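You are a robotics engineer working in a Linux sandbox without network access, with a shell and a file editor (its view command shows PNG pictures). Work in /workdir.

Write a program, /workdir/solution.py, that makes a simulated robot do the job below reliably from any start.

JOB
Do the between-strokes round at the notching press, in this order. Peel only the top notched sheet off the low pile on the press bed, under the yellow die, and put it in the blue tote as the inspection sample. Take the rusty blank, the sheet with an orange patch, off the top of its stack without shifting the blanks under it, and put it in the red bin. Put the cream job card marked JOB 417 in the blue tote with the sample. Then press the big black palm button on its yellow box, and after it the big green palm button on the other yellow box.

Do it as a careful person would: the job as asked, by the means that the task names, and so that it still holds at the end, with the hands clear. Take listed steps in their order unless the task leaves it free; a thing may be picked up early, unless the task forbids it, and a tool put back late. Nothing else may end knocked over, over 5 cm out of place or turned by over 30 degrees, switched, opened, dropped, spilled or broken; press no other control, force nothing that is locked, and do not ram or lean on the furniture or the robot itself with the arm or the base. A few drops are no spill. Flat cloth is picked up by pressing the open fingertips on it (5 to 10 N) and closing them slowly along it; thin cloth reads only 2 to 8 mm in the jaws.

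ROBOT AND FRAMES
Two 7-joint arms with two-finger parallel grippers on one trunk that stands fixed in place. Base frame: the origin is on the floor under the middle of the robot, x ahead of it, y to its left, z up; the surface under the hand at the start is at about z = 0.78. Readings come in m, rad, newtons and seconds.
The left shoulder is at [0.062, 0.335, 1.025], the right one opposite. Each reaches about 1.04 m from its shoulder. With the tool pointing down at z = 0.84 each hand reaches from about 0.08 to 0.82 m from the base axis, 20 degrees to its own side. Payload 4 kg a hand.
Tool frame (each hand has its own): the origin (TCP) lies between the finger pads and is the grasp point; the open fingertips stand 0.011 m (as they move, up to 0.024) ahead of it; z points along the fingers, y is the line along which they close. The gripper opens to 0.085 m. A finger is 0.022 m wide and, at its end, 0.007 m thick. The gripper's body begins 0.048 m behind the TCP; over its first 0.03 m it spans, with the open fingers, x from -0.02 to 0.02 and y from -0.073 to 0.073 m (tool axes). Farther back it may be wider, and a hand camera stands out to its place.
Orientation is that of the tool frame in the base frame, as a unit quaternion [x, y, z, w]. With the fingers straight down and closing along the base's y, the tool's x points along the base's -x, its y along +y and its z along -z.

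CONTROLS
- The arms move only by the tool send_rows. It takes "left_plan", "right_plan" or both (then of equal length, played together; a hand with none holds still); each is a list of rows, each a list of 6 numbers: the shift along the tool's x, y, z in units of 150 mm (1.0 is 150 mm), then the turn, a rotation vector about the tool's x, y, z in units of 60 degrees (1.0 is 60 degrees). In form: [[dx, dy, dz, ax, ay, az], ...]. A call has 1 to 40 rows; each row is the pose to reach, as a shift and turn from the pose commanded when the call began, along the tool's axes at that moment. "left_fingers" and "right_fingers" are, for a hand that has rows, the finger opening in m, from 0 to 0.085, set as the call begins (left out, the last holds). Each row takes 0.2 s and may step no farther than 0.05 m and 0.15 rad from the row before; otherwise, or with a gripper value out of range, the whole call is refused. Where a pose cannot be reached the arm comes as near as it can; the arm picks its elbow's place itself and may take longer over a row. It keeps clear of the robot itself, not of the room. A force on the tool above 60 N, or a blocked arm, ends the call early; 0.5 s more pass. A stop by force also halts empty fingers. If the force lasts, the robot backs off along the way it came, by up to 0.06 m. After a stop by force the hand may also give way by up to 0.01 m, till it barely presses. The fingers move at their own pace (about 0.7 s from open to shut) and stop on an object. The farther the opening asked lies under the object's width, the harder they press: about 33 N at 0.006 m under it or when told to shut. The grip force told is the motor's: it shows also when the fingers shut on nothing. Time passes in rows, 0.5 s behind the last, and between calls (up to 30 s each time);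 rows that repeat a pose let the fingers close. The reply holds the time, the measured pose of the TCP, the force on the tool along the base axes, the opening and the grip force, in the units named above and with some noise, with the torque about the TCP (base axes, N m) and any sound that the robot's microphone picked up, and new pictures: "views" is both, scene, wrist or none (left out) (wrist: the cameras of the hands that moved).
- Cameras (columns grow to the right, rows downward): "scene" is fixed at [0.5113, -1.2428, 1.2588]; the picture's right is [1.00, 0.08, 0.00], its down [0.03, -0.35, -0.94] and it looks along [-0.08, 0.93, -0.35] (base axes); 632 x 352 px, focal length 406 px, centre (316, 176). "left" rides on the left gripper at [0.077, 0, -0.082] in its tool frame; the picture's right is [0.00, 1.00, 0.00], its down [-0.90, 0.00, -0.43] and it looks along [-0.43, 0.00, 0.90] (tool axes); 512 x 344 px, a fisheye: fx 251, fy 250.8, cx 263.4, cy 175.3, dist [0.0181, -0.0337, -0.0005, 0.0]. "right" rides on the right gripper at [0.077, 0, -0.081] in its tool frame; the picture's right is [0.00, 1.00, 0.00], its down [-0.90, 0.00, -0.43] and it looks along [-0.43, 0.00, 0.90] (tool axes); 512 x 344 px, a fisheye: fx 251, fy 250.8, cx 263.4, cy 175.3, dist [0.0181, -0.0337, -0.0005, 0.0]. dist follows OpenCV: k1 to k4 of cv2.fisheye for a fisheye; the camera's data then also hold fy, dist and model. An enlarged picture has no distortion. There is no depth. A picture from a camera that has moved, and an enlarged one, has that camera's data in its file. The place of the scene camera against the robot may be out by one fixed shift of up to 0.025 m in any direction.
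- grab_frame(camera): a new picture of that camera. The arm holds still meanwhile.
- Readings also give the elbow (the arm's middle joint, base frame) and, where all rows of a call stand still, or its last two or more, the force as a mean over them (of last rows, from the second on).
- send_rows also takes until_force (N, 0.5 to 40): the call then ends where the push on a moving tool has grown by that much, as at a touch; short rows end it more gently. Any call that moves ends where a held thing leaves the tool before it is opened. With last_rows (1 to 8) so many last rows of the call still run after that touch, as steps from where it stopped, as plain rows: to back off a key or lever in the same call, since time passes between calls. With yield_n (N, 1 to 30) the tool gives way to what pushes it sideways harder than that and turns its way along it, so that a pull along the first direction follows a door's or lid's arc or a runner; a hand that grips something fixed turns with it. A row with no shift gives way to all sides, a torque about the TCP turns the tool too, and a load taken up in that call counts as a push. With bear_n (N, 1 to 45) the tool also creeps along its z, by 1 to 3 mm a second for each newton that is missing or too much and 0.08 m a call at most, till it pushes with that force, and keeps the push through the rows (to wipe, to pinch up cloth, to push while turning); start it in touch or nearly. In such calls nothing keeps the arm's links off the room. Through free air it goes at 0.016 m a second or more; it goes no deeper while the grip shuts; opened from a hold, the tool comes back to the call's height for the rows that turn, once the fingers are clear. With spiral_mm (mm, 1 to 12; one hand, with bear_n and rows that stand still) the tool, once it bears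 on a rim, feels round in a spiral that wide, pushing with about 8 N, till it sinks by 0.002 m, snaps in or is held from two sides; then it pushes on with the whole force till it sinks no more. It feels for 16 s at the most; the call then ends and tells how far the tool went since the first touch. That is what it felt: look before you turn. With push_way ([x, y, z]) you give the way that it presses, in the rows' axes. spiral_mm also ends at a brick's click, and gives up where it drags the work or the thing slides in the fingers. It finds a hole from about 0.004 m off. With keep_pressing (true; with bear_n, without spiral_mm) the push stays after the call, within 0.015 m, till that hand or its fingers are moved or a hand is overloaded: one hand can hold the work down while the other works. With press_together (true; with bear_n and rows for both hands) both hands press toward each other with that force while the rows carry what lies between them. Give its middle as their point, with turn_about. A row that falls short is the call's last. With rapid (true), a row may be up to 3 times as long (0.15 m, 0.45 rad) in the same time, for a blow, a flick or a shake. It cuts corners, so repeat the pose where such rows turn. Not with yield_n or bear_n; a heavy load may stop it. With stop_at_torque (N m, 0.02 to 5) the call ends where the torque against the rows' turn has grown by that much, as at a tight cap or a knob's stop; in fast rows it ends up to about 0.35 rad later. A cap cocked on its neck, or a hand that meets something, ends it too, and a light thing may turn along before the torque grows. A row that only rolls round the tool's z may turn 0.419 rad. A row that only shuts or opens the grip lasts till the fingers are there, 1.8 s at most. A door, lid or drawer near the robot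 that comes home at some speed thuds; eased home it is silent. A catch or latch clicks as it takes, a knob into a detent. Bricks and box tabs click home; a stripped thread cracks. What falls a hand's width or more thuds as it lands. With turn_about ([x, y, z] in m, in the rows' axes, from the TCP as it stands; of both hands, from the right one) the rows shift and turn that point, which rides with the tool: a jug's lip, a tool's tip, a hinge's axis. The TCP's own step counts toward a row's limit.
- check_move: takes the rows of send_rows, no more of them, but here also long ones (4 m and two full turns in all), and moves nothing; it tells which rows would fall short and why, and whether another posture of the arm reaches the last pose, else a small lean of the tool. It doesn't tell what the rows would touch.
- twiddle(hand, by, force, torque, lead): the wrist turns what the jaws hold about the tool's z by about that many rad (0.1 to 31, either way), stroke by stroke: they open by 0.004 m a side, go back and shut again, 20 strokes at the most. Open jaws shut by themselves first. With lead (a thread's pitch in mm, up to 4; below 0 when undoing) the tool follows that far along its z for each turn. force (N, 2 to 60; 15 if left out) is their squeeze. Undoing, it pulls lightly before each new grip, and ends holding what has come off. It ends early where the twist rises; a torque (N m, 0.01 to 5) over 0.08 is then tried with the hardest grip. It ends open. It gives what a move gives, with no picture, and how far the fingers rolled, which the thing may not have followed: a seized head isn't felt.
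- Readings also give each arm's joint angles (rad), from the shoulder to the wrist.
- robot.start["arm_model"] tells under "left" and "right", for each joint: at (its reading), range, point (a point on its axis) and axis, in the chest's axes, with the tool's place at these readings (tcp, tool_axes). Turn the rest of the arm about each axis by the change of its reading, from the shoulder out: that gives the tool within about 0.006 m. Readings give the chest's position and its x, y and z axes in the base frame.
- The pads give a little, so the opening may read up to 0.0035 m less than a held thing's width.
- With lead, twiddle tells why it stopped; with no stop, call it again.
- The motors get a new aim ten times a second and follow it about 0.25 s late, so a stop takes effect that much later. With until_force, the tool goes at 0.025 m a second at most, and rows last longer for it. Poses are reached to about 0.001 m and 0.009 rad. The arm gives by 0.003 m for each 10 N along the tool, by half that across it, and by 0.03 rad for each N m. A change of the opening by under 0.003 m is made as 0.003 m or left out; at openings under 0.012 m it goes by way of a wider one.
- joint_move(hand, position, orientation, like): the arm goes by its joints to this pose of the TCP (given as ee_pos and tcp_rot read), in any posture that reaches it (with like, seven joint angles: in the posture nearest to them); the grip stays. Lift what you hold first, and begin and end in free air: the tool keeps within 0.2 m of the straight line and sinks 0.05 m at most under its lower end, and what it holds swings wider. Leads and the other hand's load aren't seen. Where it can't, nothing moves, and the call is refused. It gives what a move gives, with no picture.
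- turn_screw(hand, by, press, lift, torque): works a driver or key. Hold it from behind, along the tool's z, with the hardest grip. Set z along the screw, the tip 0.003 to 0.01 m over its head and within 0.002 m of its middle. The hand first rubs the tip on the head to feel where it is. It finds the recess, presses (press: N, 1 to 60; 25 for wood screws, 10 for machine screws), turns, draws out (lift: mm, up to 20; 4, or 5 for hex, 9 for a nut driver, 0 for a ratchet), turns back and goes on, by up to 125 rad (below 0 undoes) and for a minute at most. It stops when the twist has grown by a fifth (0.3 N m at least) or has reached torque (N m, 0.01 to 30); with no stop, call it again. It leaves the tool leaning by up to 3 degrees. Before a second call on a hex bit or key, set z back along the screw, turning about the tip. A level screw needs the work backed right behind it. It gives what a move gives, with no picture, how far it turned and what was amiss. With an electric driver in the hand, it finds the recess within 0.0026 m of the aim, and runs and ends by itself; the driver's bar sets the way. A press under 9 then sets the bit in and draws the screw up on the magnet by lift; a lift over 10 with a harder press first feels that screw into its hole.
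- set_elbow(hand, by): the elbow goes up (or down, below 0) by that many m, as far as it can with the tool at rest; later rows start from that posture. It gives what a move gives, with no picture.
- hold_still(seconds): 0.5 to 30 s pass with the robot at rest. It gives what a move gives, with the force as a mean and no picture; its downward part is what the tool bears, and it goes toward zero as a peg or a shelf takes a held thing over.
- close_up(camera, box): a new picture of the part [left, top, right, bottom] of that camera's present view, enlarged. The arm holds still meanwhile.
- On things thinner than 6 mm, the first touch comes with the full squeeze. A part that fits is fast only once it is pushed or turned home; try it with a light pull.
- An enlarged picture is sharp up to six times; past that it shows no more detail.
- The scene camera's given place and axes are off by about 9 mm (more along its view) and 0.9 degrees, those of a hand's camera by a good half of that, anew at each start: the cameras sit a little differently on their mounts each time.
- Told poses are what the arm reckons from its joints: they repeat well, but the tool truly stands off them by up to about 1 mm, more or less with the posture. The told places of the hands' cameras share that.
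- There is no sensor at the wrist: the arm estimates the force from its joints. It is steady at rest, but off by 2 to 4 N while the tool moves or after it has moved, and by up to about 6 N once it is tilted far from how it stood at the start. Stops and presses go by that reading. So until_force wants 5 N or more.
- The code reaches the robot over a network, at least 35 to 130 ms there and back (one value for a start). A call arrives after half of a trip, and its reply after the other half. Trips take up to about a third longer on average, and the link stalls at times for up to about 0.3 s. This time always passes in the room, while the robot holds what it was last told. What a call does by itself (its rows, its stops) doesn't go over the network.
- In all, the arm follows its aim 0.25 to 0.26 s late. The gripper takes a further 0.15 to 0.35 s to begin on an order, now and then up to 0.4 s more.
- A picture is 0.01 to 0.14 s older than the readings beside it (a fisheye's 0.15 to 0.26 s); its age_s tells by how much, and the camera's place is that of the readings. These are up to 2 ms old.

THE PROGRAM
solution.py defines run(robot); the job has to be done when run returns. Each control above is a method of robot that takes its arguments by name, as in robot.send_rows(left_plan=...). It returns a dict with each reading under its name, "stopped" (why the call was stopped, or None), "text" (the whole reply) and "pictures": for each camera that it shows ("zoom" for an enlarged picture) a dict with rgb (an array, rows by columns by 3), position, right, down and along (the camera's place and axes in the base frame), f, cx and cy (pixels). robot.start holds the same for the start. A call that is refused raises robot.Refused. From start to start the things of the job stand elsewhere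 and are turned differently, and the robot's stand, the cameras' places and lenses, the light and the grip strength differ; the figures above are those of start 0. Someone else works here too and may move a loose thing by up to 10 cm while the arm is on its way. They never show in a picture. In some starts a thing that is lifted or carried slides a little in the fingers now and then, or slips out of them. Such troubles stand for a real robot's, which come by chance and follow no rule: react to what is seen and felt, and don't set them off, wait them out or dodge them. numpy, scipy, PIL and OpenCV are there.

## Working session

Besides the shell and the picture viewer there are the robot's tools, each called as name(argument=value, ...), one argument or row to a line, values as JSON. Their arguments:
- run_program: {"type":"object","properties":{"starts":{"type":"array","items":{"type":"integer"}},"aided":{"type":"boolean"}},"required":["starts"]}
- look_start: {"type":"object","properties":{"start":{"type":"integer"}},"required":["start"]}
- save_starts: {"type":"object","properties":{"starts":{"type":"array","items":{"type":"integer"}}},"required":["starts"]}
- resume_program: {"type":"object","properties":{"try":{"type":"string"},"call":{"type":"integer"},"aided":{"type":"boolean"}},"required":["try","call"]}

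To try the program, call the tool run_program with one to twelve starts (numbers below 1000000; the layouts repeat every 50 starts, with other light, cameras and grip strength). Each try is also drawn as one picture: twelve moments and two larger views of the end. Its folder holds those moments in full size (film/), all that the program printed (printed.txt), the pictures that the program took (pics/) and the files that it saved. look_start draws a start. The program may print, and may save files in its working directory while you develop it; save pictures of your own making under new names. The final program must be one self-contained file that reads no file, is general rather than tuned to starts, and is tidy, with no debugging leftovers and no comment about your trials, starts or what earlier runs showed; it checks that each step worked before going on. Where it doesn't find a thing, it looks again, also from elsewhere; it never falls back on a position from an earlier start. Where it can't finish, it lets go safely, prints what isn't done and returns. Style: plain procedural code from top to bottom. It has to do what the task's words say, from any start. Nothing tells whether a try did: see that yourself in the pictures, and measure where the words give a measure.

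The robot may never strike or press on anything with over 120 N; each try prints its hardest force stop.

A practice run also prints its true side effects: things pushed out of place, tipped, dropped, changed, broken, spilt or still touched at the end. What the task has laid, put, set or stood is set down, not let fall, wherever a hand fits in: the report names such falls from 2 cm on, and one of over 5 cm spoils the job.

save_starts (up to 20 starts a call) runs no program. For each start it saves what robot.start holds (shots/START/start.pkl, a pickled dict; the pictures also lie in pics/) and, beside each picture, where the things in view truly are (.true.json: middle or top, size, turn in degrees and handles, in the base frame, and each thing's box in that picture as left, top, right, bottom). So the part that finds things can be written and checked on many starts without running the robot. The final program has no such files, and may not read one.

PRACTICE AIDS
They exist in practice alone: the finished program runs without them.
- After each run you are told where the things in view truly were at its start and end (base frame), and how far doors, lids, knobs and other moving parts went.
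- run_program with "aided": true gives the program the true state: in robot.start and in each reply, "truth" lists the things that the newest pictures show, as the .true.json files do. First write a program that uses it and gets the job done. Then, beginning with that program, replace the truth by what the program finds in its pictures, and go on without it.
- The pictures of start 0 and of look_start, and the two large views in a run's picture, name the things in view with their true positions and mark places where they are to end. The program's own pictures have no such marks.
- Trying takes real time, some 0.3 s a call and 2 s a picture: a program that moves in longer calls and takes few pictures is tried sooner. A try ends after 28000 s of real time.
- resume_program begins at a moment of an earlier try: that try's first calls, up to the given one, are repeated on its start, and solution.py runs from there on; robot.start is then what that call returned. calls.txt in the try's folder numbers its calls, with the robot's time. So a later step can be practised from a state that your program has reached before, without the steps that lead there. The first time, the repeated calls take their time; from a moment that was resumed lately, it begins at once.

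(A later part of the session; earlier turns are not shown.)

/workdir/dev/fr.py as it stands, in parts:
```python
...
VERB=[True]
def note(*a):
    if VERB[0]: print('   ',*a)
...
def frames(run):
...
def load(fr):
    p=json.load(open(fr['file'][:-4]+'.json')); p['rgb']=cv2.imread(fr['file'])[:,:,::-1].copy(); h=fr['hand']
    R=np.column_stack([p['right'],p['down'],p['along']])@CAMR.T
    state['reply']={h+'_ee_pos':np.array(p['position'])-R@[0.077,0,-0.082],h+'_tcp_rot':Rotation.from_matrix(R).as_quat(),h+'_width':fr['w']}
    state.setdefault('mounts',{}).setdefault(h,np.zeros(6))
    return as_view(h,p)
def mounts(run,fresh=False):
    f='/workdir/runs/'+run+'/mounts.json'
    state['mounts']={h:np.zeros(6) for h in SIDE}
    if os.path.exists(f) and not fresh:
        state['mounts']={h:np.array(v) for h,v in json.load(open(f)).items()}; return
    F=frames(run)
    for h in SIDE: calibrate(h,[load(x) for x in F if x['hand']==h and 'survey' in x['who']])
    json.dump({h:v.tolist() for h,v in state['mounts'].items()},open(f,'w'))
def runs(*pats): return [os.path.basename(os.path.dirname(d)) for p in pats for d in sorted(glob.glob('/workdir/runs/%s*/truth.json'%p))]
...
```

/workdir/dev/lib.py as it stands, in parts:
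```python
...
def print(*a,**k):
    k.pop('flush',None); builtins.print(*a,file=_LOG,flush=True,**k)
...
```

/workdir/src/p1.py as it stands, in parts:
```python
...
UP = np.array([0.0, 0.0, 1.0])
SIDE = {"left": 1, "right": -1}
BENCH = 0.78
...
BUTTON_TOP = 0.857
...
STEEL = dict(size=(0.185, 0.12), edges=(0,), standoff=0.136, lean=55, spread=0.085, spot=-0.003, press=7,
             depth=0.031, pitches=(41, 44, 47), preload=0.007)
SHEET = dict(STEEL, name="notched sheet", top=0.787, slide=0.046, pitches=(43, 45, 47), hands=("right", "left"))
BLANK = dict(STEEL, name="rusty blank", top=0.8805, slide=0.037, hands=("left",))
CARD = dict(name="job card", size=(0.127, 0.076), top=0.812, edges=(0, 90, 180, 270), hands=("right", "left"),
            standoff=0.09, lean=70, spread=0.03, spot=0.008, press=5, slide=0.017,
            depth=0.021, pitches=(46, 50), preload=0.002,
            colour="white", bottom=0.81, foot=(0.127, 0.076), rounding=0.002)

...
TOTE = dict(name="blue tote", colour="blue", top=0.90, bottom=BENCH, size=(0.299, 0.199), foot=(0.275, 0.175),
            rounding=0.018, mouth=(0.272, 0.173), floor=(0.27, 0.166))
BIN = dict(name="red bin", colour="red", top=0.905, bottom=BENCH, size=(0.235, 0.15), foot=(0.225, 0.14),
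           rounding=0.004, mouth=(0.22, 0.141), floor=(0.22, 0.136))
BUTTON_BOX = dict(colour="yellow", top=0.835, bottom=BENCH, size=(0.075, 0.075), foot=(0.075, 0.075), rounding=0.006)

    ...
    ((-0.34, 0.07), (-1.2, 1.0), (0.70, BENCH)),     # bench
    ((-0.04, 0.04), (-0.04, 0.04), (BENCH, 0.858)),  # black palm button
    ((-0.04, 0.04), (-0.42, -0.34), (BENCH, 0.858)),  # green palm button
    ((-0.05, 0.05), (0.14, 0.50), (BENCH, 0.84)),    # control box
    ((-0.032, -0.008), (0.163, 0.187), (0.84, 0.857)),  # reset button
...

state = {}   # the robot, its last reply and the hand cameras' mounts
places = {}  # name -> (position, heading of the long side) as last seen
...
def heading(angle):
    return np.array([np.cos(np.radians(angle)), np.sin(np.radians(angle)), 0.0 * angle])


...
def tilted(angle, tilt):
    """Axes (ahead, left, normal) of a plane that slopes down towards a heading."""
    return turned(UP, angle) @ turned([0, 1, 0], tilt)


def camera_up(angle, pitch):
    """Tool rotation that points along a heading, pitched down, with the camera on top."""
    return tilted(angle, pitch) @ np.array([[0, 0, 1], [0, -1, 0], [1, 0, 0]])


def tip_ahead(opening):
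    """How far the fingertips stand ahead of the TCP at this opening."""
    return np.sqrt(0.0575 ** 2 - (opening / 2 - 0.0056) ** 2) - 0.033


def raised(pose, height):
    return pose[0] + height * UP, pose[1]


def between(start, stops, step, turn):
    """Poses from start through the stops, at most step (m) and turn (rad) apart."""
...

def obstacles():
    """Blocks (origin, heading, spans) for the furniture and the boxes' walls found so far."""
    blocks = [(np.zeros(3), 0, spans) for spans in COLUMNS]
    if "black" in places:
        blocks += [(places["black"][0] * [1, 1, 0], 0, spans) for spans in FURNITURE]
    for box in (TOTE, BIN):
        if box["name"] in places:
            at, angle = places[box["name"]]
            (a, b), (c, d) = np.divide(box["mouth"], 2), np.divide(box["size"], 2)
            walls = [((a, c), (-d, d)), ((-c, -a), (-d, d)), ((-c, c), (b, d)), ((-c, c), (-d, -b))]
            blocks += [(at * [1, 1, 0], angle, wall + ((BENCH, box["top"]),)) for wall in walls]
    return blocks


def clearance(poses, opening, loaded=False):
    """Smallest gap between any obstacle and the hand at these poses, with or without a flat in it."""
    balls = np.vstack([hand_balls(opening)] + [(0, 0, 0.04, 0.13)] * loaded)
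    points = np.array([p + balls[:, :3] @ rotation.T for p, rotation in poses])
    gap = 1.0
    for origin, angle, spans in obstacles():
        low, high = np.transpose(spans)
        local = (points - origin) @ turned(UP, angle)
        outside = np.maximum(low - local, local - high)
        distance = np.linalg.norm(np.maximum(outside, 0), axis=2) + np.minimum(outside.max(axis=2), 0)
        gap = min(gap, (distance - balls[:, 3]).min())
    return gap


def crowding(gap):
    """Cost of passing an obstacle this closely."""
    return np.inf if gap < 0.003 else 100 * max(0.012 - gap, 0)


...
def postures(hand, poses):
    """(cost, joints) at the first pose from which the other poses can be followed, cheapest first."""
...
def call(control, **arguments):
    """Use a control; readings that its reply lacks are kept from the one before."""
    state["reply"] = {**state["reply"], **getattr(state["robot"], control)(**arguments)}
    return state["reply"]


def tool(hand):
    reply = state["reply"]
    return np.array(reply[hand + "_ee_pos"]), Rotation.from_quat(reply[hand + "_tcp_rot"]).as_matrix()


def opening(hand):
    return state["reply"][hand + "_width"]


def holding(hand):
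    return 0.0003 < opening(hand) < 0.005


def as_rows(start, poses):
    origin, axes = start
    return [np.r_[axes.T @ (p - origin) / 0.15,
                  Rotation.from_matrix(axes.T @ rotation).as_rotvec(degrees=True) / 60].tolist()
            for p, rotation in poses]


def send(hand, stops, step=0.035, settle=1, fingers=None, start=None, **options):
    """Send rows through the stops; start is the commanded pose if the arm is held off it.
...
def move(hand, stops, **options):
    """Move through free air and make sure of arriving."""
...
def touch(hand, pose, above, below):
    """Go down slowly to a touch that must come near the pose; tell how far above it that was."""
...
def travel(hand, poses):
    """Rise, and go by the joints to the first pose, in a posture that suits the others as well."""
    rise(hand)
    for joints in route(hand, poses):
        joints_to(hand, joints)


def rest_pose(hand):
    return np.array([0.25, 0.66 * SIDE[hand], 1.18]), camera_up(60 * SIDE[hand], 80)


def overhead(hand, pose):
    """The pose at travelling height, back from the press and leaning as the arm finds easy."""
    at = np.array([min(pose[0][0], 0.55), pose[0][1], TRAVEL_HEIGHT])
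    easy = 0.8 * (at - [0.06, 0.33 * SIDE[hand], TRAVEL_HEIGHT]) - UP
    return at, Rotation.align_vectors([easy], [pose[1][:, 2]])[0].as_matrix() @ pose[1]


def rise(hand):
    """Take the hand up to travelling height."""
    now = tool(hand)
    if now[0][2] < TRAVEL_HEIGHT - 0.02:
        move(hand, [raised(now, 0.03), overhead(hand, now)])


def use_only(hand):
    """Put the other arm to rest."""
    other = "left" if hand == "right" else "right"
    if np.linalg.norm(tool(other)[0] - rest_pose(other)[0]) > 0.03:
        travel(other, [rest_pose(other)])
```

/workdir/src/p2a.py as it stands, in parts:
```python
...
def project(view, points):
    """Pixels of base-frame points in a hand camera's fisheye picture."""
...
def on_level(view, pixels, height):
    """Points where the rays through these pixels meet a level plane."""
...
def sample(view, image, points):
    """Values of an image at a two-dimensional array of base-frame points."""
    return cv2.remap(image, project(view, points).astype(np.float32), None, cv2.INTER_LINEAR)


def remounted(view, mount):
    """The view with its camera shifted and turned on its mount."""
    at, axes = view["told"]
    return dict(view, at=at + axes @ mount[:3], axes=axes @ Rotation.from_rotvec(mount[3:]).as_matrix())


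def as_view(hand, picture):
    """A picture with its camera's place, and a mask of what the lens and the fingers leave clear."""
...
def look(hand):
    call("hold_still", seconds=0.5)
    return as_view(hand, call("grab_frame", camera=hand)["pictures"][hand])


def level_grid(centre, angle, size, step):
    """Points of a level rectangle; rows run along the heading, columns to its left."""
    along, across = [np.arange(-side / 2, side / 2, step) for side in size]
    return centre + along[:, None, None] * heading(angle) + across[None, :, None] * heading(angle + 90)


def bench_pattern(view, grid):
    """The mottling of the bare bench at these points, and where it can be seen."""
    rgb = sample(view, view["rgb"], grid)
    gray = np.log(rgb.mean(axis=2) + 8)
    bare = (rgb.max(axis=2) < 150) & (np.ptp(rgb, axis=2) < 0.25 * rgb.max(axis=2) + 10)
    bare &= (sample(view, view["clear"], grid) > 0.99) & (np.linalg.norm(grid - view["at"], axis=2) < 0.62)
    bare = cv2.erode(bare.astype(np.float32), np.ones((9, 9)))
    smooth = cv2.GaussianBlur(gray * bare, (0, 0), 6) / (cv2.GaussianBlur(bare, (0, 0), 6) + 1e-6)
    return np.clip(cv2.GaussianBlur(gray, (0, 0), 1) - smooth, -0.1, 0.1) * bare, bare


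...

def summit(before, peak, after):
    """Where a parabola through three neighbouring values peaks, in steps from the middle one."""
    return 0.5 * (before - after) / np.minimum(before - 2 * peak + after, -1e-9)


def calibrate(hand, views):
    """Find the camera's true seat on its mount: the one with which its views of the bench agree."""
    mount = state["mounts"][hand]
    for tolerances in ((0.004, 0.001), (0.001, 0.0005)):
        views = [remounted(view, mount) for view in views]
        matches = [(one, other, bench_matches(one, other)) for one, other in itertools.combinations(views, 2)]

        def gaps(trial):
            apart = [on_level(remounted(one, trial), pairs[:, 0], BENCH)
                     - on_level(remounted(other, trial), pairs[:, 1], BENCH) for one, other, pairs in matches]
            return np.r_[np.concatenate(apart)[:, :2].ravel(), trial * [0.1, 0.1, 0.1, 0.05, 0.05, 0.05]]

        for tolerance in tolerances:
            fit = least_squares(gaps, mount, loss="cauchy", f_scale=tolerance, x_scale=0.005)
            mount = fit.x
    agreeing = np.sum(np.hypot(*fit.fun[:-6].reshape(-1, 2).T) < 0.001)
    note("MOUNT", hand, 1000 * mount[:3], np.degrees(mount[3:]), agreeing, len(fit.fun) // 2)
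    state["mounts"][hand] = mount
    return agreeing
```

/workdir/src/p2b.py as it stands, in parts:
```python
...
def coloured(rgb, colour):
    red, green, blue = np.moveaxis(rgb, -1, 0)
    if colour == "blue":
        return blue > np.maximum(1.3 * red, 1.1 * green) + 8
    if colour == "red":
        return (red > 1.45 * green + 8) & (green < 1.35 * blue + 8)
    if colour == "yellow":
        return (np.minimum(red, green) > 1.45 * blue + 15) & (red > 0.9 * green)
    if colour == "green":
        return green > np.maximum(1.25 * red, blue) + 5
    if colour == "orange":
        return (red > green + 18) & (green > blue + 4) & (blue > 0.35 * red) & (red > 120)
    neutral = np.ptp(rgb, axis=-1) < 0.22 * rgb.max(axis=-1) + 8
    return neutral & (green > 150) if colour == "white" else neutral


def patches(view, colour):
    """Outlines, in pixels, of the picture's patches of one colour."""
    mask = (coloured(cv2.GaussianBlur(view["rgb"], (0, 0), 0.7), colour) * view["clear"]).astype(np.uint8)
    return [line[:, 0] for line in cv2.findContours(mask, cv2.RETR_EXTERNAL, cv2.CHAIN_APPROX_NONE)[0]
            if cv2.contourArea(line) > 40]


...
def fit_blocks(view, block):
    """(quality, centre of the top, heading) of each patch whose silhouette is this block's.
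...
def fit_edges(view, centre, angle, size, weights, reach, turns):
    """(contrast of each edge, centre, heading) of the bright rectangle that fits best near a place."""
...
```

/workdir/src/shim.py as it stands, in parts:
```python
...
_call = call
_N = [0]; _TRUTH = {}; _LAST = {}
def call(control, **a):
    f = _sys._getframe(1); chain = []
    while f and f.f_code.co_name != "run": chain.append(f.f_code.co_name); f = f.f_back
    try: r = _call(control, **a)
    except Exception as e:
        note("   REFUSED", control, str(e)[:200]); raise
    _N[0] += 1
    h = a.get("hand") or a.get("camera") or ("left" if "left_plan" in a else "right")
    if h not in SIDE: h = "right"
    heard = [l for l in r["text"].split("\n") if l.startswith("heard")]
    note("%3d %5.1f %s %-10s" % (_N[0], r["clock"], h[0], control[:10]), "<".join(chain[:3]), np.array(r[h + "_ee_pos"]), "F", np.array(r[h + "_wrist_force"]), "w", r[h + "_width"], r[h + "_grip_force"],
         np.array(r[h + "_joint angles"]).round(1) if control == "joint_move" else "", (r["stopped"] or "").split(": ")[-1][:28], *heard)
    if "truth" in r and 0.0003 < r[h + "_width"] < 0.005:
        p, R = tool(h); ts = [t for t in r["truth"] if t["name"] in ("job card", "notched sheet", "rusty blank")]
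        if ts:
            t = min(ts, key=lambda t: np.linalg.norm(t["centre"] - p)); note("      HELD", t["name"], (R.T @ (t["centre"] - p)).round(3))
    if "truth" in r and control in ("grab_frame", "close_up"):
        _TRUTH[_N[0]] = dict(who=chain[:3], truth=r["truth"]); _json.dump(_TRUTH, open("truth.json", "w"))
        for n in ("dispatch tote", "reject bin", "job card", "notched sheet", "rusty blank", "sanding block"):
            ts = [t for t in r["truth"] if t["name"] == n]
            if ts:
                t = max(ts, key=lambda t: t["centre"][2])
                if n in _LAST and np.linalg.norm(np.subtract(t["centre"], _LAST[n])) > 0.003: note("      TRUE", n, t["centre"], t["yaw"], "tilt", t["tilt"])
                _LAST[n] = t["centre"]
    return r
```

View /tmp/m.png

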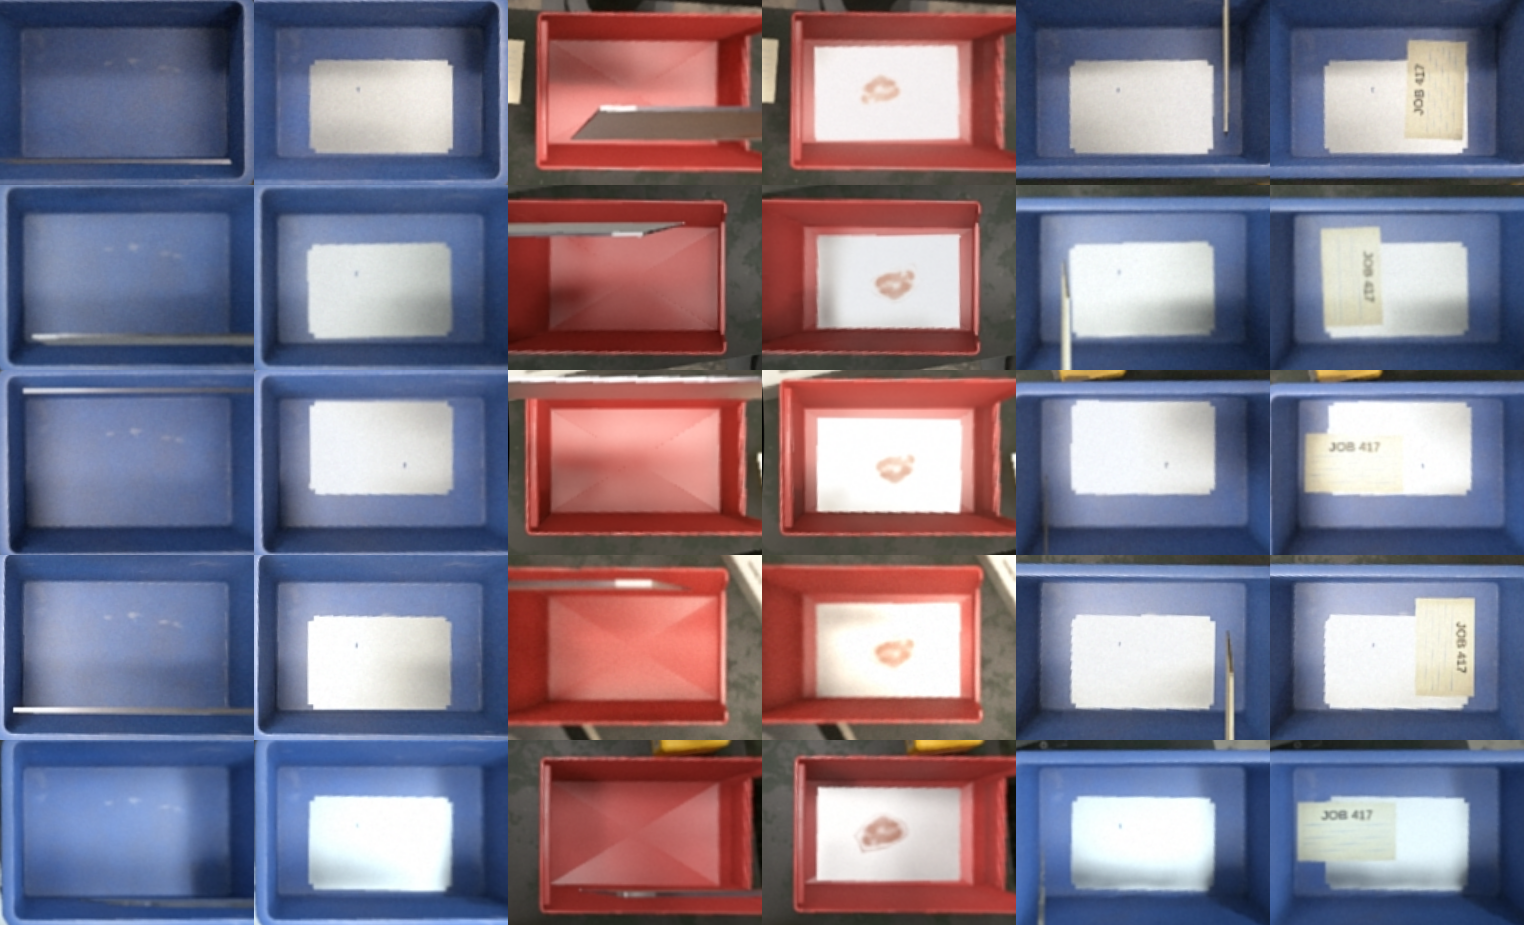

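```bash
cd /workdir; python3 - <<'E'
s=open('/workdir/src/p1.py').read()
s=s.replace('''    ((-0.04, 0.04), (-0.04, 0.04), (BENCH, 0.858)),  # black palm button
    ((-0.04, 0.04), (-0.42, -0.34), (BENCH, 0.858)),  # green palm button
''','')
s=s.replace('''def obstacles():
    """Blocks (origin, heading, spans) for the furniture and the boxes' walls found so far."""
''','''def obstacles(target):
    """Blocks (origin, heading, spans) for the furniture, buttons and box walls found so far."""
''')
s=s.replace('''    for box in (TOTE, BIN):
        if box["name"] in places:
            at, angle''','''    for colour in {"black", "green"} & set(places) - {target}:
        blocks.append((places[colour][0] * [1, 1, 0], 0, ((-0.04, 0.04), (-0.04, 0.04), (BENCH, BUTTON_TOP))))
    for box in (TOTE, BIN):
        if box["name"] in places:
            at, angle''')
s=s.replace('''def clearance(poses, opening, loaded=False):
    """Smallest gap between any obstacle and the hand at these poses, with or without a flat in it."""''',
'''def clearance(poses, opening, loaded=False, target=None):
    """Smallest gap between the hand at these poses, loaded or not, and any obstacle but its target."""''')
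s=s.replace("in obstacles():","in obstacles(target):")
s=s.replace("foot=(0.127, 0.076), rounding=0.002)","foot=(0.127, 0.076), rounding=0.002, least=0.8)")
s=s.replace("rounding=0.018, mouth","rounding=0.018, least=0.45, mouth").replace("rounding=0.004, mouth","rounding=0.004, least=0.5, mouth")
s=s.replace('''BUTTON_BOX = dict(colour="yellow", top=0.835, bottom=BENCH, size=(0.075, 0.075), foot=(0.075, 0.075), rounding=0.006)''',
'''BUTTON_BOX = dict(name="button box", colour="yellow", top=0.835, bottom=BENCH, size=(0.075, 0.075),
                  foot=(0.075, 0.075), rounding=0.006, least=0.4)''')
s=s.replace('''state = {} ''','''# Where a hand looks over the bench from: x, y to its own side, z, heading and pitch.
OUTLOOKS = [(0.47, 0.22, 1.17, 0, 62), (0.44, 0.52, 1.17, 0, 72), (0.36, 0.06, 1.17, 0, 62),
            (0.42, 0.30, 1.14, 90, 80), (0.42, 0.42, 1.14, -80, 80), (0.34, 0.40, 1.20, 0, 60)]

state = {} ''')
open('/workdir/src/p1.py','w').write(s)

s=open('/workdir/src/p2a.py').read()
a=s.index('def bench_pattern'); 
s=s[:a]+'''def summit(before, peak, after):
    """Where a parabola through three neighbouring values peaks, in steps from the middle one."""
    return np.clip(0.5 * (before - after) / min(before - 2 * peak + after, -1e-9), -1, 1)


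# ---------------------------------------------------------------- calibrating the hand cameras

def bench_grid(hand):
    return level_grid(np.array([0.42, 0.35 * SIDE[hand], BENCH]), 0, (0.6, 1.1), 0.0015)


def bench_pattern(view, grid):
    """The mottling of the bare bench at these points, and where it can be seen."""
    rgb = sample(view, view["rgb"], grid)
    gray = np.log(rgb.mean(axis=2) + 8)
    bare = (rgb.max(axis=2) < 170) & (np.ptp(rgb, axis=2) < 0.25 * rgb.max(axis=2) + 10)
    bare &= (sample(view, view["clear"], grid) > 0.99) & (np.linalg.norm(grid - view["at"], axis=2) < 0.62)
    bare = cv2.erode(bare.astype(np.float32), np.ones((9, 9)))
    smooth = cv2.GaussianBlur(gray * bare, (0, 0), 6) / (cv2.GaussianBlur(bare, (0, 0), 6) + 1e-6)
    return np.clip(cv2.GaussianBlur(gray, (0, 0), 1) - smooth, -0.1, 0.1) * bare, bare


def bare_spot(hand, views):
    """The middle of the widest stretch of bare bench on this hand's side."""
    grid = bench_grid(hand)
    bare = cv2.GaussianBlur(np.max([bench_pattern(view, grid)[1] for view in views], axis=0)
                            * (np.abs(grid[..., 0] - 0.43) < 0.16), (0, 0), 50)
    handy = (np.abs(grid[..., 0] - 0.43) < 0.03) & (np.abs(grid[..., 1] * SIDE[hand] - 0.42) < 0.28)
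    return grid.reshape(-1, 3)[np.argmax(bare * handy)]


def bench_matches(views, grid):
    """For each pair of views, the pairs of pixels at which both show the same spot of the bench."""
    half, reach = 16, 12
    edge, matches = half + reach, []
    patterns = [(view, *bench_pattern(view, grid)) for view in views]
    for (one, first, first_bare), (other, second, second_bare) in itertools.combinations(patterns, 2):
        shared = cv2.blur(first_bare * second_bare, (2 * half, 2 * half)) > 0.75
        spots = []
        for i, j in np.argwhere(shared[edge:-edge:16, edge:-edge:16]) * 16 + edge:
            score = cv2.matchTemplate(second[i - edge:i + edge + 1, j - edge:j + edge + 1],
                                      first[i - half:i + half + 1, j - half:j + half + 1], cv2.TM_CCOEFF_NORMED)
            a, b = np.unravel_index(score.argmax(), score.shape)
            if score[a, b] > 0.55 and 0 < min(a, b) and max(a, b) < 2 * reach:
                shift = [a - reach + summit(*score[a - 1:a + 2, b]), b - reach + summit(*score[a, b - 1:b + 2]), 0]
                spots.append([grid[i, j], grid[i, j] + 0.0015 * np.array(shift)])
        spots = np.reshape(spots, (-1, 2, 3))
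        matches.append((one, project(one, spots[:, 0]), other, project(other, spots[:, 1])))
    return matches


def calibrate(hand, views):
    """Find the camera's true seat on its mount: the one with which its views of the bench agree."""
    mount = state["mounts"][hand]
    for tolerances in ((0.004, 0.001), (0.0007,)):
        matches = bench_matches([remounted(view, mount) for view in views], bench_grid(hand))

        def gaps(trial):
            apart = [on_level(remounted(one, trial), first, BENCH) - on_level(remounted(other, trial), second, BENCH)
                     for one, first, other, second in matches]
            return np.r_[np.concatenate(apart)[:, :2].ravel(), trial * [0.1, 0.1, 0.1, 0.05, 0.05, 0.05]]

        for tolerance in tolerances:
            fit = least_squares(gaps, mount, loss="cauchy", f_scale=tolerance, x_scale=0.005, ftol=1e-5)
            mount = fit.x
    state["mounts"][hand] = mount
    agreeing = np.sum(np.hypot(*fit.fun[:-6].reshape(-1, 2).T) < 0.001)
    note("MOUNT", hand, 1000 * mount[:3], np.degrees(mount[3:]), agreeing, len(fit.fun) // 2)
    return agreeing


'''
open('/workdir/src/p2a.py','w').write(s)

s=open('/workdir/src/p2b.py').read()
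s+='''def dome_colour(view, at):
    """The colour of the palm button on the yellow box at this place, if it is green or black."""
    rgb = sample(view, view["rgb"], level_grid(at * [1, 1, 0] + 0.853 * UP, 0, (0.02, 0.02), 0.002))
    return next((name for name, colour in (("green", "green"), ("black", "gray"))
                 if coloured(rgb, colour).mean() > 0.7), None)


def blanks_in(view):
    """(quality, centre, heading) of each steel sheet at the stack's height that has an orange patch."""
    fits = []
    for line in patches(view, "orange"):
        patch = on_level(view, line, BLANK["top"])
        ring = patch.mean(axis=0) + 0.045 * heading(np.arange(0, 360, 10)).T
        if (0.02 < np.ptp(patch, axis=0).max() < 0.08 and np.linalg.norm(ring[0] - view["at"]) < 0.7
                and coloured(sample(view, view["rgb"], ring[None]), "pale").mean() > 0.85):
            contrasts, at, angle = fit_edges(view, patch.mean(axis=0), 0, BLANK["size"][::-1], (1, 1, 1, 1),
                                             0.03, range(-90, 90, 3))
            fits.append((contrasts.mean() / 6, at, angle + 90))
    return fits


def piles_in(view):
    """(quality, centre, heading) of the top sheet on the press bed, which lies beyond the two buttons."""
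    if not {"black", "green"} <= set(places):
        return []
    bed = (places["black"][0] + places["green"][0]) / 2 * [1, 1, 0] + [0.28, 0, SHEET["top"]]
    if np.linalg.norm(bed - view["at"]) > 0.8:
        return []
    contrasts, at, angle = fit_edges(view, bed, 0, SHEET["size"][::-1], (1, 1, 1, 1), 0.06, range(-30, 31, 2))
    return [(contrasts.mean() / 4, at, angle + 90)]


def remember(name, at, angle):
    """Note a thing's place, with its heading on the same half turn as before."""
    before = places.get(name, (at, angle))[1]
    places[name] = at, before + (angle - before + 90) % 180 - 90
    note("SEEN", name, at, angle)


def locate(views, things):
    """Note the places of those of the things that the views show well; returns their names."""
    found = set()
    for thing in things:
        best = {}
        for view in views:
            fits = piles_in(view) if thing is SHEET else blanks_in(view) if thing is BLANK else fit_blocks(view, thing)
            for quality, at, angle in fits:
                name = dome_colour(view, at) if thing is BUTTON_BOX else thing["name"]
                if name and quality > best.get(name, (thing["least"],))[0]:
                    best[name] = quality, at, angle
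        for name, (quality, at, angle) in best.items():
            note("QUALITY", name, quality)
            remember(name, at, angle)
        found |= set(best)
    return found


def find_flat(hand, flat, angle, drawn):
    """Measure the flat closely: on a stack by its far edge, and by its near edge once that is drawn out."""
    at, angle, length, width = facing(flat, angle)
    ends = (1, 1) if flat is CARD else (1, 0) if drawn else (0, 1)
    view = look(hand)
    contrasts, at, found = fit_edges(view, at - drawn * heading(angle), angle, (length, width), (*ends, 0.5, 0.5),
                                     0.035, range(-12, 13))
    locate([view], (TOTE, BIN))
    note("EDGES", contrasts)
    if np.dot(ends, contrasts[:2]) < 2.2 * sum(ends) or contrasts[2:].max() < 1.2:
        return False
    remember(flat["name"], at, places[flat["name"]][1] + found - angle)
    return True


def lies_in(view, flat, box):
    """Whether the view shows the flat in the box; the card is told from the sheet by its cream tint."""
    at, angle = places[box["name"]]
    grid = level_grid(at * [1, 1, 0] + (BENCH + 0.005) * UP, angle, box["floor"], 0.002)
    rgb = cv2.GaussianBlur(sample(view, view["rgb"], grid), (0, 0), 1.5)
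    pale = coloured(rgb, "pale") & (sample(view, view["clear"], grid) > 0.99)
    if flat is CARD and pale.any():
        tint = rgb[..., 0] - rgb[..., 2]
        pale &= tint > np.percentile(tint[pale], 30) + 12
    area = cv2.erode(pale.astype(np.uint8), np.ones((3, 3))).sum() * 0.002 ** 2
    note("IN BOX", area / np.prod(flat["size"]))
    return area > 0.15 * np.prod(flat["size"])


# ---------------------------------------------------------------- looking around

def look_from(hand, outlook):
    x, y, z, angle, pitch = outlook
    travel(hand, [(np.array([x, y * SIDE[hand], z]), camera_up(angle * SIDE[hand], pitch))])
    return look(hand)


def search(name, thing, hands):
    """Look from one place after another until the thing is found."""
    for outlook, hand in itertools.product(OUTLOOKS, hands):
        use_only(hand)
        if name in locate([look_from(hand, outlook)], [thing]):
            return
    raise RuntimeError(f"the {name} {'palm button ' * (thing is BUTTON_BOX)}was not found")


def survey():
    """Calibrate both hand cameras over a bare spot of the bench, and find everything."""
    views = {hand: [as_view(hand, state["robot"].start["pictures"][hand])] for hand in SIDE}
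    for hand in SIDE:
        views[hand] += [look_from(hand, outlook) for outlook in OUTLOOKS[:2]]
        spot = bare_spot(hand, views[hand])
        poses = [(spot + height * UP, camera_up(angle, 90))
                 for height, angle in ((0.35, 80), (0.17, 80), (0.17, 0), (0.17, -80), (0.35, -80))]
        travel(hand, poses)
        for pose in poses:
            move(hand, [pose])
            views[hand].append(look(hand))
        travel(hand, [rest_pose(hand)])
        if calibrate(hand, views[hand]) < 40:
            print(f"The {hand} camera could be calibrated only roughly.")
    views = [remounted(view, state["mounts"][hand]) for hand in SIDE for view in views[hand]]
    for name, thing in (("black", BUTTON_BOX), ("green", BUTTON_BOX),
                        *((thing["name"], thing) for thing in (TOTE, BIN, CARD, BLANK, SHEET))):
        if name not in places and name not in locate(views, [thing]):
            search(name, thing, SIDE)


'''
s=s.replace('''    neutral = np.ptp(rgb, axis=-1) < 0.22 * rgb.max(axis=-1) + 8
    return neutral & (green > 150) if colour == "white" else neutral
''','''    neutral = np.ptp(rgb, axis=-1) < 0.22 * rgb.max(axis=-1) + 8
    return neutral & (green > {"white": 150, "pale": 90, "gray": 0}[colour])
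''')
open('/workdir/src/p2b.py','w').write(s)
s=open('/workdir/src/p1.py').read()
s=s.replace("preload=0.007)","preload=0.007, least=0.4)")
open('/workdir/src/p1.py','w').write(s)
E
cat > src/p3.py <<'E'
# ---------------------------------------------------------------- taking a flat thing

def facing(flat, angle):
    """The flat's centre, its own heading nearest to angle, and its size along and across that."""
    at, long_side = places[flat["name"]]
    quarters = round((angle - long_side) / 90)
    length, width = flat["size"][::-1] if quarters % 2 else flat["size"]
    return at, long_side + 90 * quarters, length, width


def grip_pose(grip, far_edge, angle, tilt, pitch=None, spare=0.0):
    """Tool pose with the flat tilted up about its far edge and the pads sloping by pitch.

    The near edge rests on the lower pad and the upper fingertip on the flat's face,
    with the jaws spare wider than that.
    """
    pads = tilted(angle, tilt if pitch is None else pitch)
    skew = np.radians(grip["skew"])
    along, across = pads @ [np.cos(skew), np.sin(skew), 0], pads[:, 2] * grip["roll"]
    gape = 0.0 if pitch is None else grip["depth"] * np.tan(np.radians(pitch - tilt))
    near_edge = far_edge + tilted(angle, tilt) @ [-grip["length"], grip["offset"], 0]
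    tip = near_edge + pads @ [grip["depth"] - 0.011 * abs(np.sin(skew)), 0.012 * np.sin(skew), (gape - spare) / 2]
    return tip - along * tip_ahead(gape), np.column_stack([np.cross(across, along), across, along])


def jaw_gape(grip):
    return grip["depth"] * np.tan(np.radians(grip["pitch"])) + 0.008


def view_pose(flat, at, angle):
    """Pose from which the hand's camera sees the whole flat, also once it is slid out."""
    return at - flat["standoff"] * heading(angle) + 0.11 * UP, camera_up(angle, flat["lean"])


def slide_pose(flat, at, angle):
    """Pose that puts both fingertips on the flat, well over its support."""
    rotation = camera_up(angle, flat["lean"])
    return at + flat["spot"] * heading(angle) - rotation @ [-0.011, 0, tip_ahead(flat["spread"])], rotation


def pinch_way(grip, at, angle):
    """Poses from the side of the overhanging flat to the pinch."""
    pinch = grip_pose(grip, at + heading(angle) * grip["length"] / 2, angle, 0, grip["pitch"], 0.008)
    back = pinch[0] - (grip["depth"] + 0.01) * tilted(angle, grip["pitch"])[:, 0] + 0.005 * UP
    return [(back + 0.09 * UP, pinch[1]), (back, pinch[1]), raised(pinch, 0.005), pinch]


def taking_way(flat, grip, remaining):
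    """The poses to look at the flat, slide it by remaining and pinch it, and their clearance."""
    at, angle, _, _ = facing(flat, grip["angle"])
    view, slide = view_pose(flat, at, angle), slide_pose(flat, at, angle)
    back = -remaining * heading(angle)
    pinch = [raised(view, 0.04)] + pinch_way(grip, at + back, angle)
    gap = min(clearance([view, slide, (slide[0] + back, slide[1])], flat["spread"]),
              clearance(between(view, pinch, 0.03, 0.3), jaw_gape(grip)))
    return [view, slide] + pinch, gap


def grip_choices(flat, wanted, remaining):
    """(cost, grip, way) of the pinches at one edge that keep clear, the best for each attitude."""
    _, angle, length, width = facing(flat, wanted)
    choices = []
    for skew, roll in itertools.product((0, 20, 40, 55), (1, -1)):
        best = (np.inf,)
        for pitch, offset in itertools.product(flat["pitches"], (0, -0.08, 0.08, -0.15, 0.15)):
            cost = 0.15 * (pitch - flat["pitches"][0]) + 0.05 * skew + 4 * abs(offset)
            if cost < best[0]:
                grip = dict(angle=angle, length=length, width=width, depth=flat["depth"],
                            pitch=pitch, roll=roll, skew=skew * roll, offset=offset * width)
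                way, gap = taking_way(flat, grip, remaining)
                if cost + crowding(gap) < best[0]:
                    best = cost + crowding(gap), grip, way
        if np.isfinite(best[0]):
            choices.append(best)
    return choices


def plan_grip(flat, box, angles, remaining):
    """The easiest grip, with its hand and way, with which the flat can also be set down in the box."""
    choices = [choice for angle in angles for choice in grip_choices(flat, angle, remaining)]
    best = (np.inf,)
    for (cost, grip, way), hand in itertools.product(sorted(choices, key=lambda choice: choice[0]), SIDE):
        way = [overhead(hand, way[0])] + way
        arm = postures(hand, way) if cost + 1.8 < best[0] and hand in flat["hands"] else []
        placings = plan_placings(dict(grip, hand=hand), box) if arm and cost + arm[0][0] + 1.2 < best[0] else []
        if placings and cost + arm[0][0] + placings[0][0] < best[0]:
            best = cost + arm[0][0] + placings[0][0], dict(grip, hand=hand), way
    if not np.isfinite(best[0]):
        raise RuntimeError(f"there is no room to take the {flat['name']}")
    note("GRIP", best[1], best[0])
    return best[1:]


def unmoved(name, before, distance):
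    at, angle = places[name]
    return np.linalg.norm(at - before[0]) < distance and abs(angle - before[1]) < 8


def approach(flat, box):
    """Bring a hand to where it sees the flat closely; returns a grip that suits things as they lie now."""
    name = flat["name"]
    for _ in range(4):
        planned = places[name]
        grip, way = plan_grip(flat, box, flat["edges"], flat["slide"])
        hand = grip["hand"]
        use_only(hand)
        travel(hand, way)
        locate([look(hand)], [TOTE, BIN] + [CARD] * (flat is CARD))
        way, gap = taking_way(flat, grip, flat["slide"])
        if not unmoved(name, planned, 0.03) or gap < 0.001:
            continue
        move(hand, way[:1], fingers=flat["spread"])
        if not find_flat(hand, flat, grip["angle"], 0):
            search(name, flat, flat["hands"])
        elif taking_way(flat, grip, flat["slide"])[1] > 0.001:
            return grip
    raise RuntimeError(f"the {name} could not be approached")


def slide_by(hand, flat, angle, distance):
    """Press the fingertips on the flat and draw it back by distance."""
    at, angle, _, _ = facing(flat, angle)
    pose = slide_pose(flat, at, angle)
    back = -heading(angle)
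    move(hand, [(pose[0] + 0.03 * back + 0.04 * UP, pose[1]), raised(pose, 0.01)], settle=2)
    touch(hand, pose, 0.005, 0.006)
    push = dict(bear_n=flat["press"], push_way=(pose[1].T @ -UP).tolist(), settle=2)
    send(hand, [(tool(hand)[0], pose[1])], **push)
    send(hand, [(tool(hand)[0] + (distance + 0.003 * np.sign(distance)) * back, pose[1])], step=0.004, **push)
    send(hand, [(tool(hand)[0] + 0.025 * UP, pose[1])], step=0.015, settle=0)


def draw_out(hand, flat, home, angle):
    """Slide the flat until it overhangs the support, on which it lay at home, by the right amount."""
    for _ in range(6):
        remaining = flat["slide"] + (places[flat["name"]][0] - home) @ heading(angle)
        if abs(remaining) < 0.003:
            return
        slide_by(hand, flat, angle, remaining)
        move(hand, [view_pose(flat, home, angle)])
        if not find_flat(hand, flat, angle, 0.7 * remaining):
            raise RuntimeError(f"the {flat['name']} was not seen after sliding it")
    raise RuntimeError(f"the {flat['name']} would not slide")


def pinch_up(hand, flat, grip):
    """Close the jaws on the overhanging edge and tilt the flat up into them; tells whether it is held."""
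    at, angle, length, _ = facing(flat, grip["angle"])
    way = pinch_way(grip, at, angle)
    move(hand, [raised(tool(hand), 0.04)] + way[:2], fingers=jaw_gape(grip))
    move(hand, way[2:3], step=0.01)
    # The upper fingertip holds the flat down, or the closing jaws would squirt it away.
    sink = touch(hand, way[3], 0.003, 0.007) - flat["preload"]
    pressed = raised(way[3], sink)
    send(hand, [pressed], settle=2)
    send(hand, [pressed], start=pressed, fingers=0, settle=2)
    far_edge, pitch = at + heading(angle) * length / 2, grip["pitch"]
    if flat is CARD:
        # Tilted slowly, the card would push its light block along.
        arc = [grip_pose(grip, far_edge + 0.02 * (UP - heading(angle)), angle, pitch)]
        call("send_rows", **{hand + "_plan": as_rows(pressed, arc * 3)}, rapid=True)
    else:
        arc = [grip_pose(grip, far_edge + 0.004 * share * heading(angle) + (1 - share) * sink * UP,
                         angle, pitch * share, pitch) for share in np.arange(1, 17) / 16]
        send(hand, arc, start=pressed)
    if holding(hand) and opening(hand) < flat["thickest"]:
        return True
    if holding(hand):
        send(hand, arc[len(arc) // 2:][::-1], step=0.01)
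    send(hand, [tool(hand)], fingers=jaw_gape(grip), settle=3)
    send(hand, [(tool(hand)[0] + way[1][0] - way[3][0], way[1][1]), way[0]], step=0.015)
    return False


def take(flat, box):
    """Get the flat, and only that, into a hand; returns the grip."""
    grip = approach(flat, box)
    hand = grip["hand"]
    home, angle, _, _ = facing(flat, grip["angle"])
    for _ in range(3):
        draw_out(hand, flat, home, angle)
        if pinch_up(hand, flat, grip):
            return grip
        view = view_pose(flat, home, angle)
        move(hand, [raised(view, 0.04), view], fingers=flat["spread"])
        if not find_flat(hand, flat, angle, 0.01):
            break
    raise RuntimeError(f"the {flat['name']} could not be pinched")


# ---------------------------------------------------------------- setting it down

def placing_way(grip, box, quarter, tilt):
    """Poses from above the box to the flat's far edge on its floor, and the way out."""
    at, long_side = places[box["name"]]
    angle = long_side + 90 * quarter
    reach = min(box["floor"][quarter % 2] / 2 - 0.007, grip["length"] / 2 + 0.05)
    slack = (box["floor"][1 - quarter % 2] - grip["width"]) / 2 - 0.008
    aside = np.clip(grip["skew"] * 0.0008, -slack, slack)
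    far_edge = at * [1, 1, 0] + (BENCH + 0.004) * UP + reach * heading(angle) + aside * heading(angle + 90)
    entry = far_edge - min(0.035, reach) * heading(angle)
    steep = max(tilt, 80)
    above, down = grip_pose(grip, entry, angle, steep), grip_pose(grip, far_edge, angle, tilt)
    out = down[0] - (grip["depth"] + 0.015) * tilted(angle, tilt)[:, 0], down[1]
    return [raised(above, 1.17 - above[0][2]), raised(above, box["top"] - BENCH + 0.025), raised(above, 0.035),
            raised(down, 0.022), down, out, raised(out, 0.1)]


def plan_placings(grip, box):
    """(cost, grip as the flat will lie, side of the box, tilt), cheapest first."""
    flipped = dict(grip, roll=-grip["roll"], skew=-grip["skew"], offset=-grip["offset"])
    options = []
    for quarter, (extra, held) in itertools.product(range(4), ((0, grip), (1, flipped))):
        along, across = box["floor"][::-1] if quarter % 2 else box["floor"]
        if grip["length"] > along - 0.01 or grip["width"] > across - 0.02:
            continue
        costs = {}
        for tilt in range(34, 83, 4):
            way = placing_way(held, box, quarter, tilt)
            costs[tilt] = tilt / 40 + crowding(min(clearance(between(way[1], way[2:5], 0.02, 0.1), 0),
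                                                   clearance(between(way[4], way[4:], 0.02, 0.1), 0.016)))
        for tilt in sorted(costs, key=costs.get)[:4:3]:
            arm = np.isfinite(costs[tilt]) and postures(grip["hand"], placing_way(held, box, quarter, tilt))
            if arm:
                options.append((costs[tilt] + extra + arm[0][0], held, quarter, tilt))
    return sorted(options, key=lambda option: option[0])


def hover(grip, box):
    """Bring the held flat over the mouth of the box, wherever that stands now; returns the placing way."""
    hand, name = grip["hand"], box["name"]
    for _ in range(4):
        planned = places[name]
        options = plan_placings(grip, box)
        if not options:
            raise RuntimeError(f"the {name} is out of reach")
        _, held, quarter, tilt = options[0]
        note("PUT", quarter, tilt, held["roll"] == grip["roll"], [round(float(o[0]), 2) for o in options])
        travel(hand, placing_way(held, box, quarter, tilt))
        if name not in locate([look(hand)], (TOTE, BIN)):
            search(name, box, [hand])
            if not unmoved(name, planned, 0.01):
                continue
            travel(hand, placing_way(held, box, quarter, tilt))
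        if unmoved(name, planned, 0.03):
            planned = places[name]
            move(hand, placing_way(held, box, quarter, tilt)[1:2])
            locate([look(hand)], [box])
            if unmoved(name, planned, 0.015):
                return placing_way(held, box, quarter, tilt)
    raise RuntimeError(f"the {name} would not stay in its place")


def set_down(hand, way):
    """Stand the held flat on its far edge, leaning over, and let it go."""
    move(hand, way[1:4], step=0.02)
    lift = touch(hand, way[4], 0.02, 0.012)
    send(hand, [tool(hand)], fingers=0.016, settle=3)
    move(hand, [raised(pose, max(lift, 0)) for pose in way[5:]], step=0.015)
    move(hand, way[:1])


def transfer(flat, box):
    """Take the flat, set it down in the box and see that it lies there."""
    grip = take(flat, box)
    hand = grip["hand"]
    try:
        at, rotation = tool(hand)
        back = -heading(grip["angle"]) * (0.05 if flat is SHEET else 0)
        move(hand, [(at + 0.02 * UP, rotation), (at + back + 0.05 * UP, rotation)])
        rise(hand)
        set_down(hand, hover(grip, box))
    except RuntimeError as trouble:
        note("TROUBLE", trouble)
        if holding(hand):
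            raise
        rise(hand)
    if not lies_in(look(hand), flat, box):
        for pitch in (70, 100):
            travel(hand, [(places[box["name"]][0] + 0.2 * UP, camera_up(0, pitch))])
            if lies_in(look(hand), flat, box):
                return
        raise RuntimeError(f"the {flat['name']} is not in the {box['name']}")


# ---------------------------------------------------------------- the palm buttons

def button_poses(colour):
    """Poses to look at the button and to touch it with the shut fingers, turned clear of the boxes."""
    top = places[colour][0] * [1, 1, 0] + (BUTTON_TOP + tip_ahead(0)) * UP
    angle = max((0, 30, -30, 60, -60, 90, -90), key=lambda angle: min(
        clearance([(top - 0.008 * UP, camera_up(angle, 90))], 0, target=colour), 0.02))
    return (top - 0.02 * heading(angle) + 0.12 * UP, camera_up(angle, 90)), (top, camera_up(angle, 90))


def push_home(hand, top):
    """Press down in small steps until the button has clicked and sinks no more; tells whether it clicked."""
    aim = raised(top, 0.006)
    move(hand, [raised(top, 0.05), aim], fingers=0, settle=4)
    idle = state["reply"][hand + "_wrist_force"][2]
    clicked = False
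    for depth in np.arange(0.002, 0.028, 0.003):
        height = tool(hand)[0][2]
        stopped = send(hand, [raised(top, -depth)], start=aim)
        aim = raised(top, -depth)
        clicked = clicked or "click" in state["reply"]["text"]
        force = state["reply"][hand + "_wrist_force"][2] - idle
        if stopped or force > 45 or clicked and force > 10 and height - tool(hand)[0][2] < 0.001:
            break
    send(hand, [raised(top, 0.03)], step=0.02, start=None if stopped else aim)
    return clicked


def press_button(colour):
    hand = "left" if places[colour][0][1] > 0 else "right"
    use_only(hand)
    for _ in range(3):
        view, top = button_poses(colour)
        travel(hand, [overhead(hand, view), view, top])
        move(hand, [view], fingers=0.085)
        if colour not in locate([look(hand)], (TOTE, BIN, BUTTON_BOX)):
            search(colour, BUTTON_BOX, [hand])
        elif push_home(hand, button_poses(colour)[1]):
            rise(hand)
            return
    raise RuntimeError(f"the {colour} palm button did not click")


def run(robot):
    state.clear()
    places.clear()
    state.update(robot=robot, reply=robot.start, mounts={hand: np.zeros(6) for hand in SIDE})
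    try:
        survey()
        for flat, box in ((SHEET, TOTE), (BLANK, BIN), (CARD, TOTE)):
            transfer(flat, box)
        press_button("black")
        press_button("green")
    except RuntimeError as trouble:
        note("FAILED", trouble)
        print(trouble)
E
python3 - <<'E'
s=open('/workdir/src/p1.py').read()
s=s.replace("preload=0.007, least=0.4)","preload=0.007, thickest=0.0012, least=0.4)").replace("pitches=(46, 50), preload=0.002,","pitches=(46, 50), preload=0.002, thickest=0.005,")
open('/workdir/src/p1.py','w').write(s)
E
cat > dev/mk.sh <<'E'
#!/bin/bash
cd /workdir/src
case $1 in
 dev) cat p1.py p2a.py p2b.py p3.py shim.py $2 > ../solution.py;;
 final) cat p1.py p2a.py p2b.py p3.py | grep -v '^ *note(' > ../solution.py;;
esac
E
cat > /tmp/f.py <<'E'
exec(open('/workdir/dev/fr.py').read())
VERB[0]=False
for r in runs('025'):
    mounts(r); F=frames(r); T=[t for f in F if f['who'][0]=='survey' for t in f['truth']]; places.clear()
    V=[load(f) for f in F if f['who'][0]=='survey']; t0=time.time()
    locate(V,[BUTTON_BOX]); out=[r[-3:],sorted(places)]
    for flat,fn in ((BLANK,blanks_in),(SHEET,piles_in)):
        t=top(T,flat['name']); o=[]
        for v in V:
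            for q,at,a in fn(v): o.append((q,'%.2f(%.0f %.0f %.0f)'%(q,*(1000*(at-t['centre'])[:2]),(a-t['yaw']+90)%180-90)))
        out+=[x[1] for x in sorted(o)[::-1][:4]]+['|']
    print(*out,'%.1f'%(time.time()-t0))
E
python3 /tmp/f.py
```

```text
102 ['black', 'green'] 0.81(1 -1 0) 0.68(2 -2 0) 0.60(0 -1 0) 0.47(3 -3 0) | 0.48(-12 1 -5) 0.45(-16 8 -5) 0.38(-16 0 -7) 0.34(-20 9 -3) | 9.7
108 ['black', 'green'] 0.67(2 -2 0) 0.63(4 -1 0) 0.59(2 -3 0) 0.42(3 1 0) | 0.45(-13 -4 -5) 0.43(3 -2 -1) 0.40(-12 1 -5) 0.29(-17 2 -5) | 13.3
111 ['black', 'green'] 0.82(1 -1 0) 0.71(1 1 0) 0.56(-2 -1 0) 0.36(-188 67 0) | 0.48(-15 8 -5) 0.43(-15 3 -7) 0.37(-6 41 -3) 0.23(-16 -1 -5) | 7.8
116 ['black', 'green'] 0.77(-3 0 0) 0.76(-2 1 0) 0.54(-2 -3 0) 0.48(-2 1 0) | 0.43(-17 2 -7) 0.41(-18 11 -7) 0.38(-19 -1 -7) 0.35(-22 11 -3) | 8.5
124 ['black', 'green'] 0.69(6 -2 0) 0.65(4 -1 0) 0.58(5 -0 0) 0.36(-184 54 0) | 0.46(-15 -2 -5) 0.44(-11 0 -5) 0.43(-18 1 -5) 0.31(-20 3 -5) | 6.3
127 ['black', 'green'] 0.72(1 -1 0) 0.68(3 -2 0) 0.65(-7 -7 0) 0.40(2 -3 0) | 0.46(-20 8 -3) 0.43(-13 1 -5) 0.37(-21 7 -3) 0.25(-10 -66 -5) | 9.2
128 ['black', 'green'] 0.75(3 -0 0) 0.62(-1 -0 0) 0.61(5 -2 0) 0.49(-189 66 0) | 0.47(-12 2 -5) 0.44(-16 -2 -5) 0.38(-17 0 -5) 0.34(-23 10 -1) | 8.2
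133 ['black', 'green'] 0.68(2 2 0) 0.67(1 1 0) 0.58(0 2 0) 0.40(-194 42 0) | 0.51(2 2 -1) 0.44(-11 1 -5) 0.41(-15 7 -7) 0.21(-29 39 -43) | 11.3
138 ['black', 'green'] 0.68(5 3 0) 0.62(3 2 0) 0.61(4 4 0) 0.34(-184 56 0) | 0.48(-16 -1 -5) 0.45(-10 6 -5) 0.37(-22 9 -3) 0.34(3 -21 -1) | 7.9
141 ['black', 'green'] 0.77(3 -0 0) 0.72(1 -1 0) 0.70(2 -0 0) 0.37(3 -1 0) | 0.44(-14 6 -7) 0.43(-14 -0 -5) 0.38(-16 -1 -5) 0.35(-10 42 -1) | 7.1
142 ['black', 'green'] 0.77(1 0 0) 0.75(-0 -1 0) 0.48(-2 -3 0) 0.43(-0 2 0) | 0.46(-16 -2 -5) 0.44(-16 7 -7) 0.42(-17 -0 -7) 0.32(-7 45 -5) | 7.9
149 ['black', 'green'] 0.81(0 1 0) 0.74(1 2 0) 0.66(-2 -2 0) 0.44(1 0 0) | 0.55(-13 5 -5) 0.44(-17 -2 -5) 0.39(-19 8 -5) 0.26(-10 -66 -5) | 7.1
```

```bash
cd /workdir; python3 - <<'E'
s=open('/workdir/src/p1.py').read()
s=s.replace("thickest=0.0012, least=0.4)","thickest=0.0012)")
s=s.replace('pitches=(43, 45, 47), hands=("right", "left"))','pitches=(43, 45, 47),\n             hands=("right", "left"), least=0.3)').replace('hands=("left",))','hands=("left",), least=0.5)')
open('/workdir/src/p1.py','w').write(s)
s=open('/workdir/src/shim.py').read()
s=s.replace('''    if "truth" in r and control in''','''    if "truth" in r: _SEEN.update({(t["name"], round(t["centre"][2], 2) if 0 else 0): t for t in sorted(r["truth"], key=lambda t: t["centre"][2])})
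    if "truth" in r and control in''').replace("_LAST = {}","_LAST = {}; _SEEN = {}")
s=s.replace('''    h = a.get("hand")''','''    if control == "hold_still": return r
    h = a.get("hand")''')
s+='''
_remember = remember
def remember(name, at, angle):
    _remember(name, at, angle)
    t = _SEEN.get(({"blue tote": "dispatch tote", "red bin": "reject bin", "black": "black palm button", "green": "green palm button"}.get(name, name), 0))
    if t: note("      ERR", name, (1000 * (at - t["centre"])[:2]).round(1), round((angle - t.get("yaw", angle) + 45) % 90 - 45, 1))
'''
open('/workdir/src/shim.py','w').write(s)
s=open('/workdir/src/p2b.py').read()
s=s.replace('''    note("SEEN", name, at, angle)\n''','')
open('/workdir/src/p2b.py','w').write(s)
E
dev/mk.sh dev; python3 -c "import ast;ast.parse(open('/workdir/solution.py').read())"; wc -l solution.py
```

```text
1102 solution.py
```

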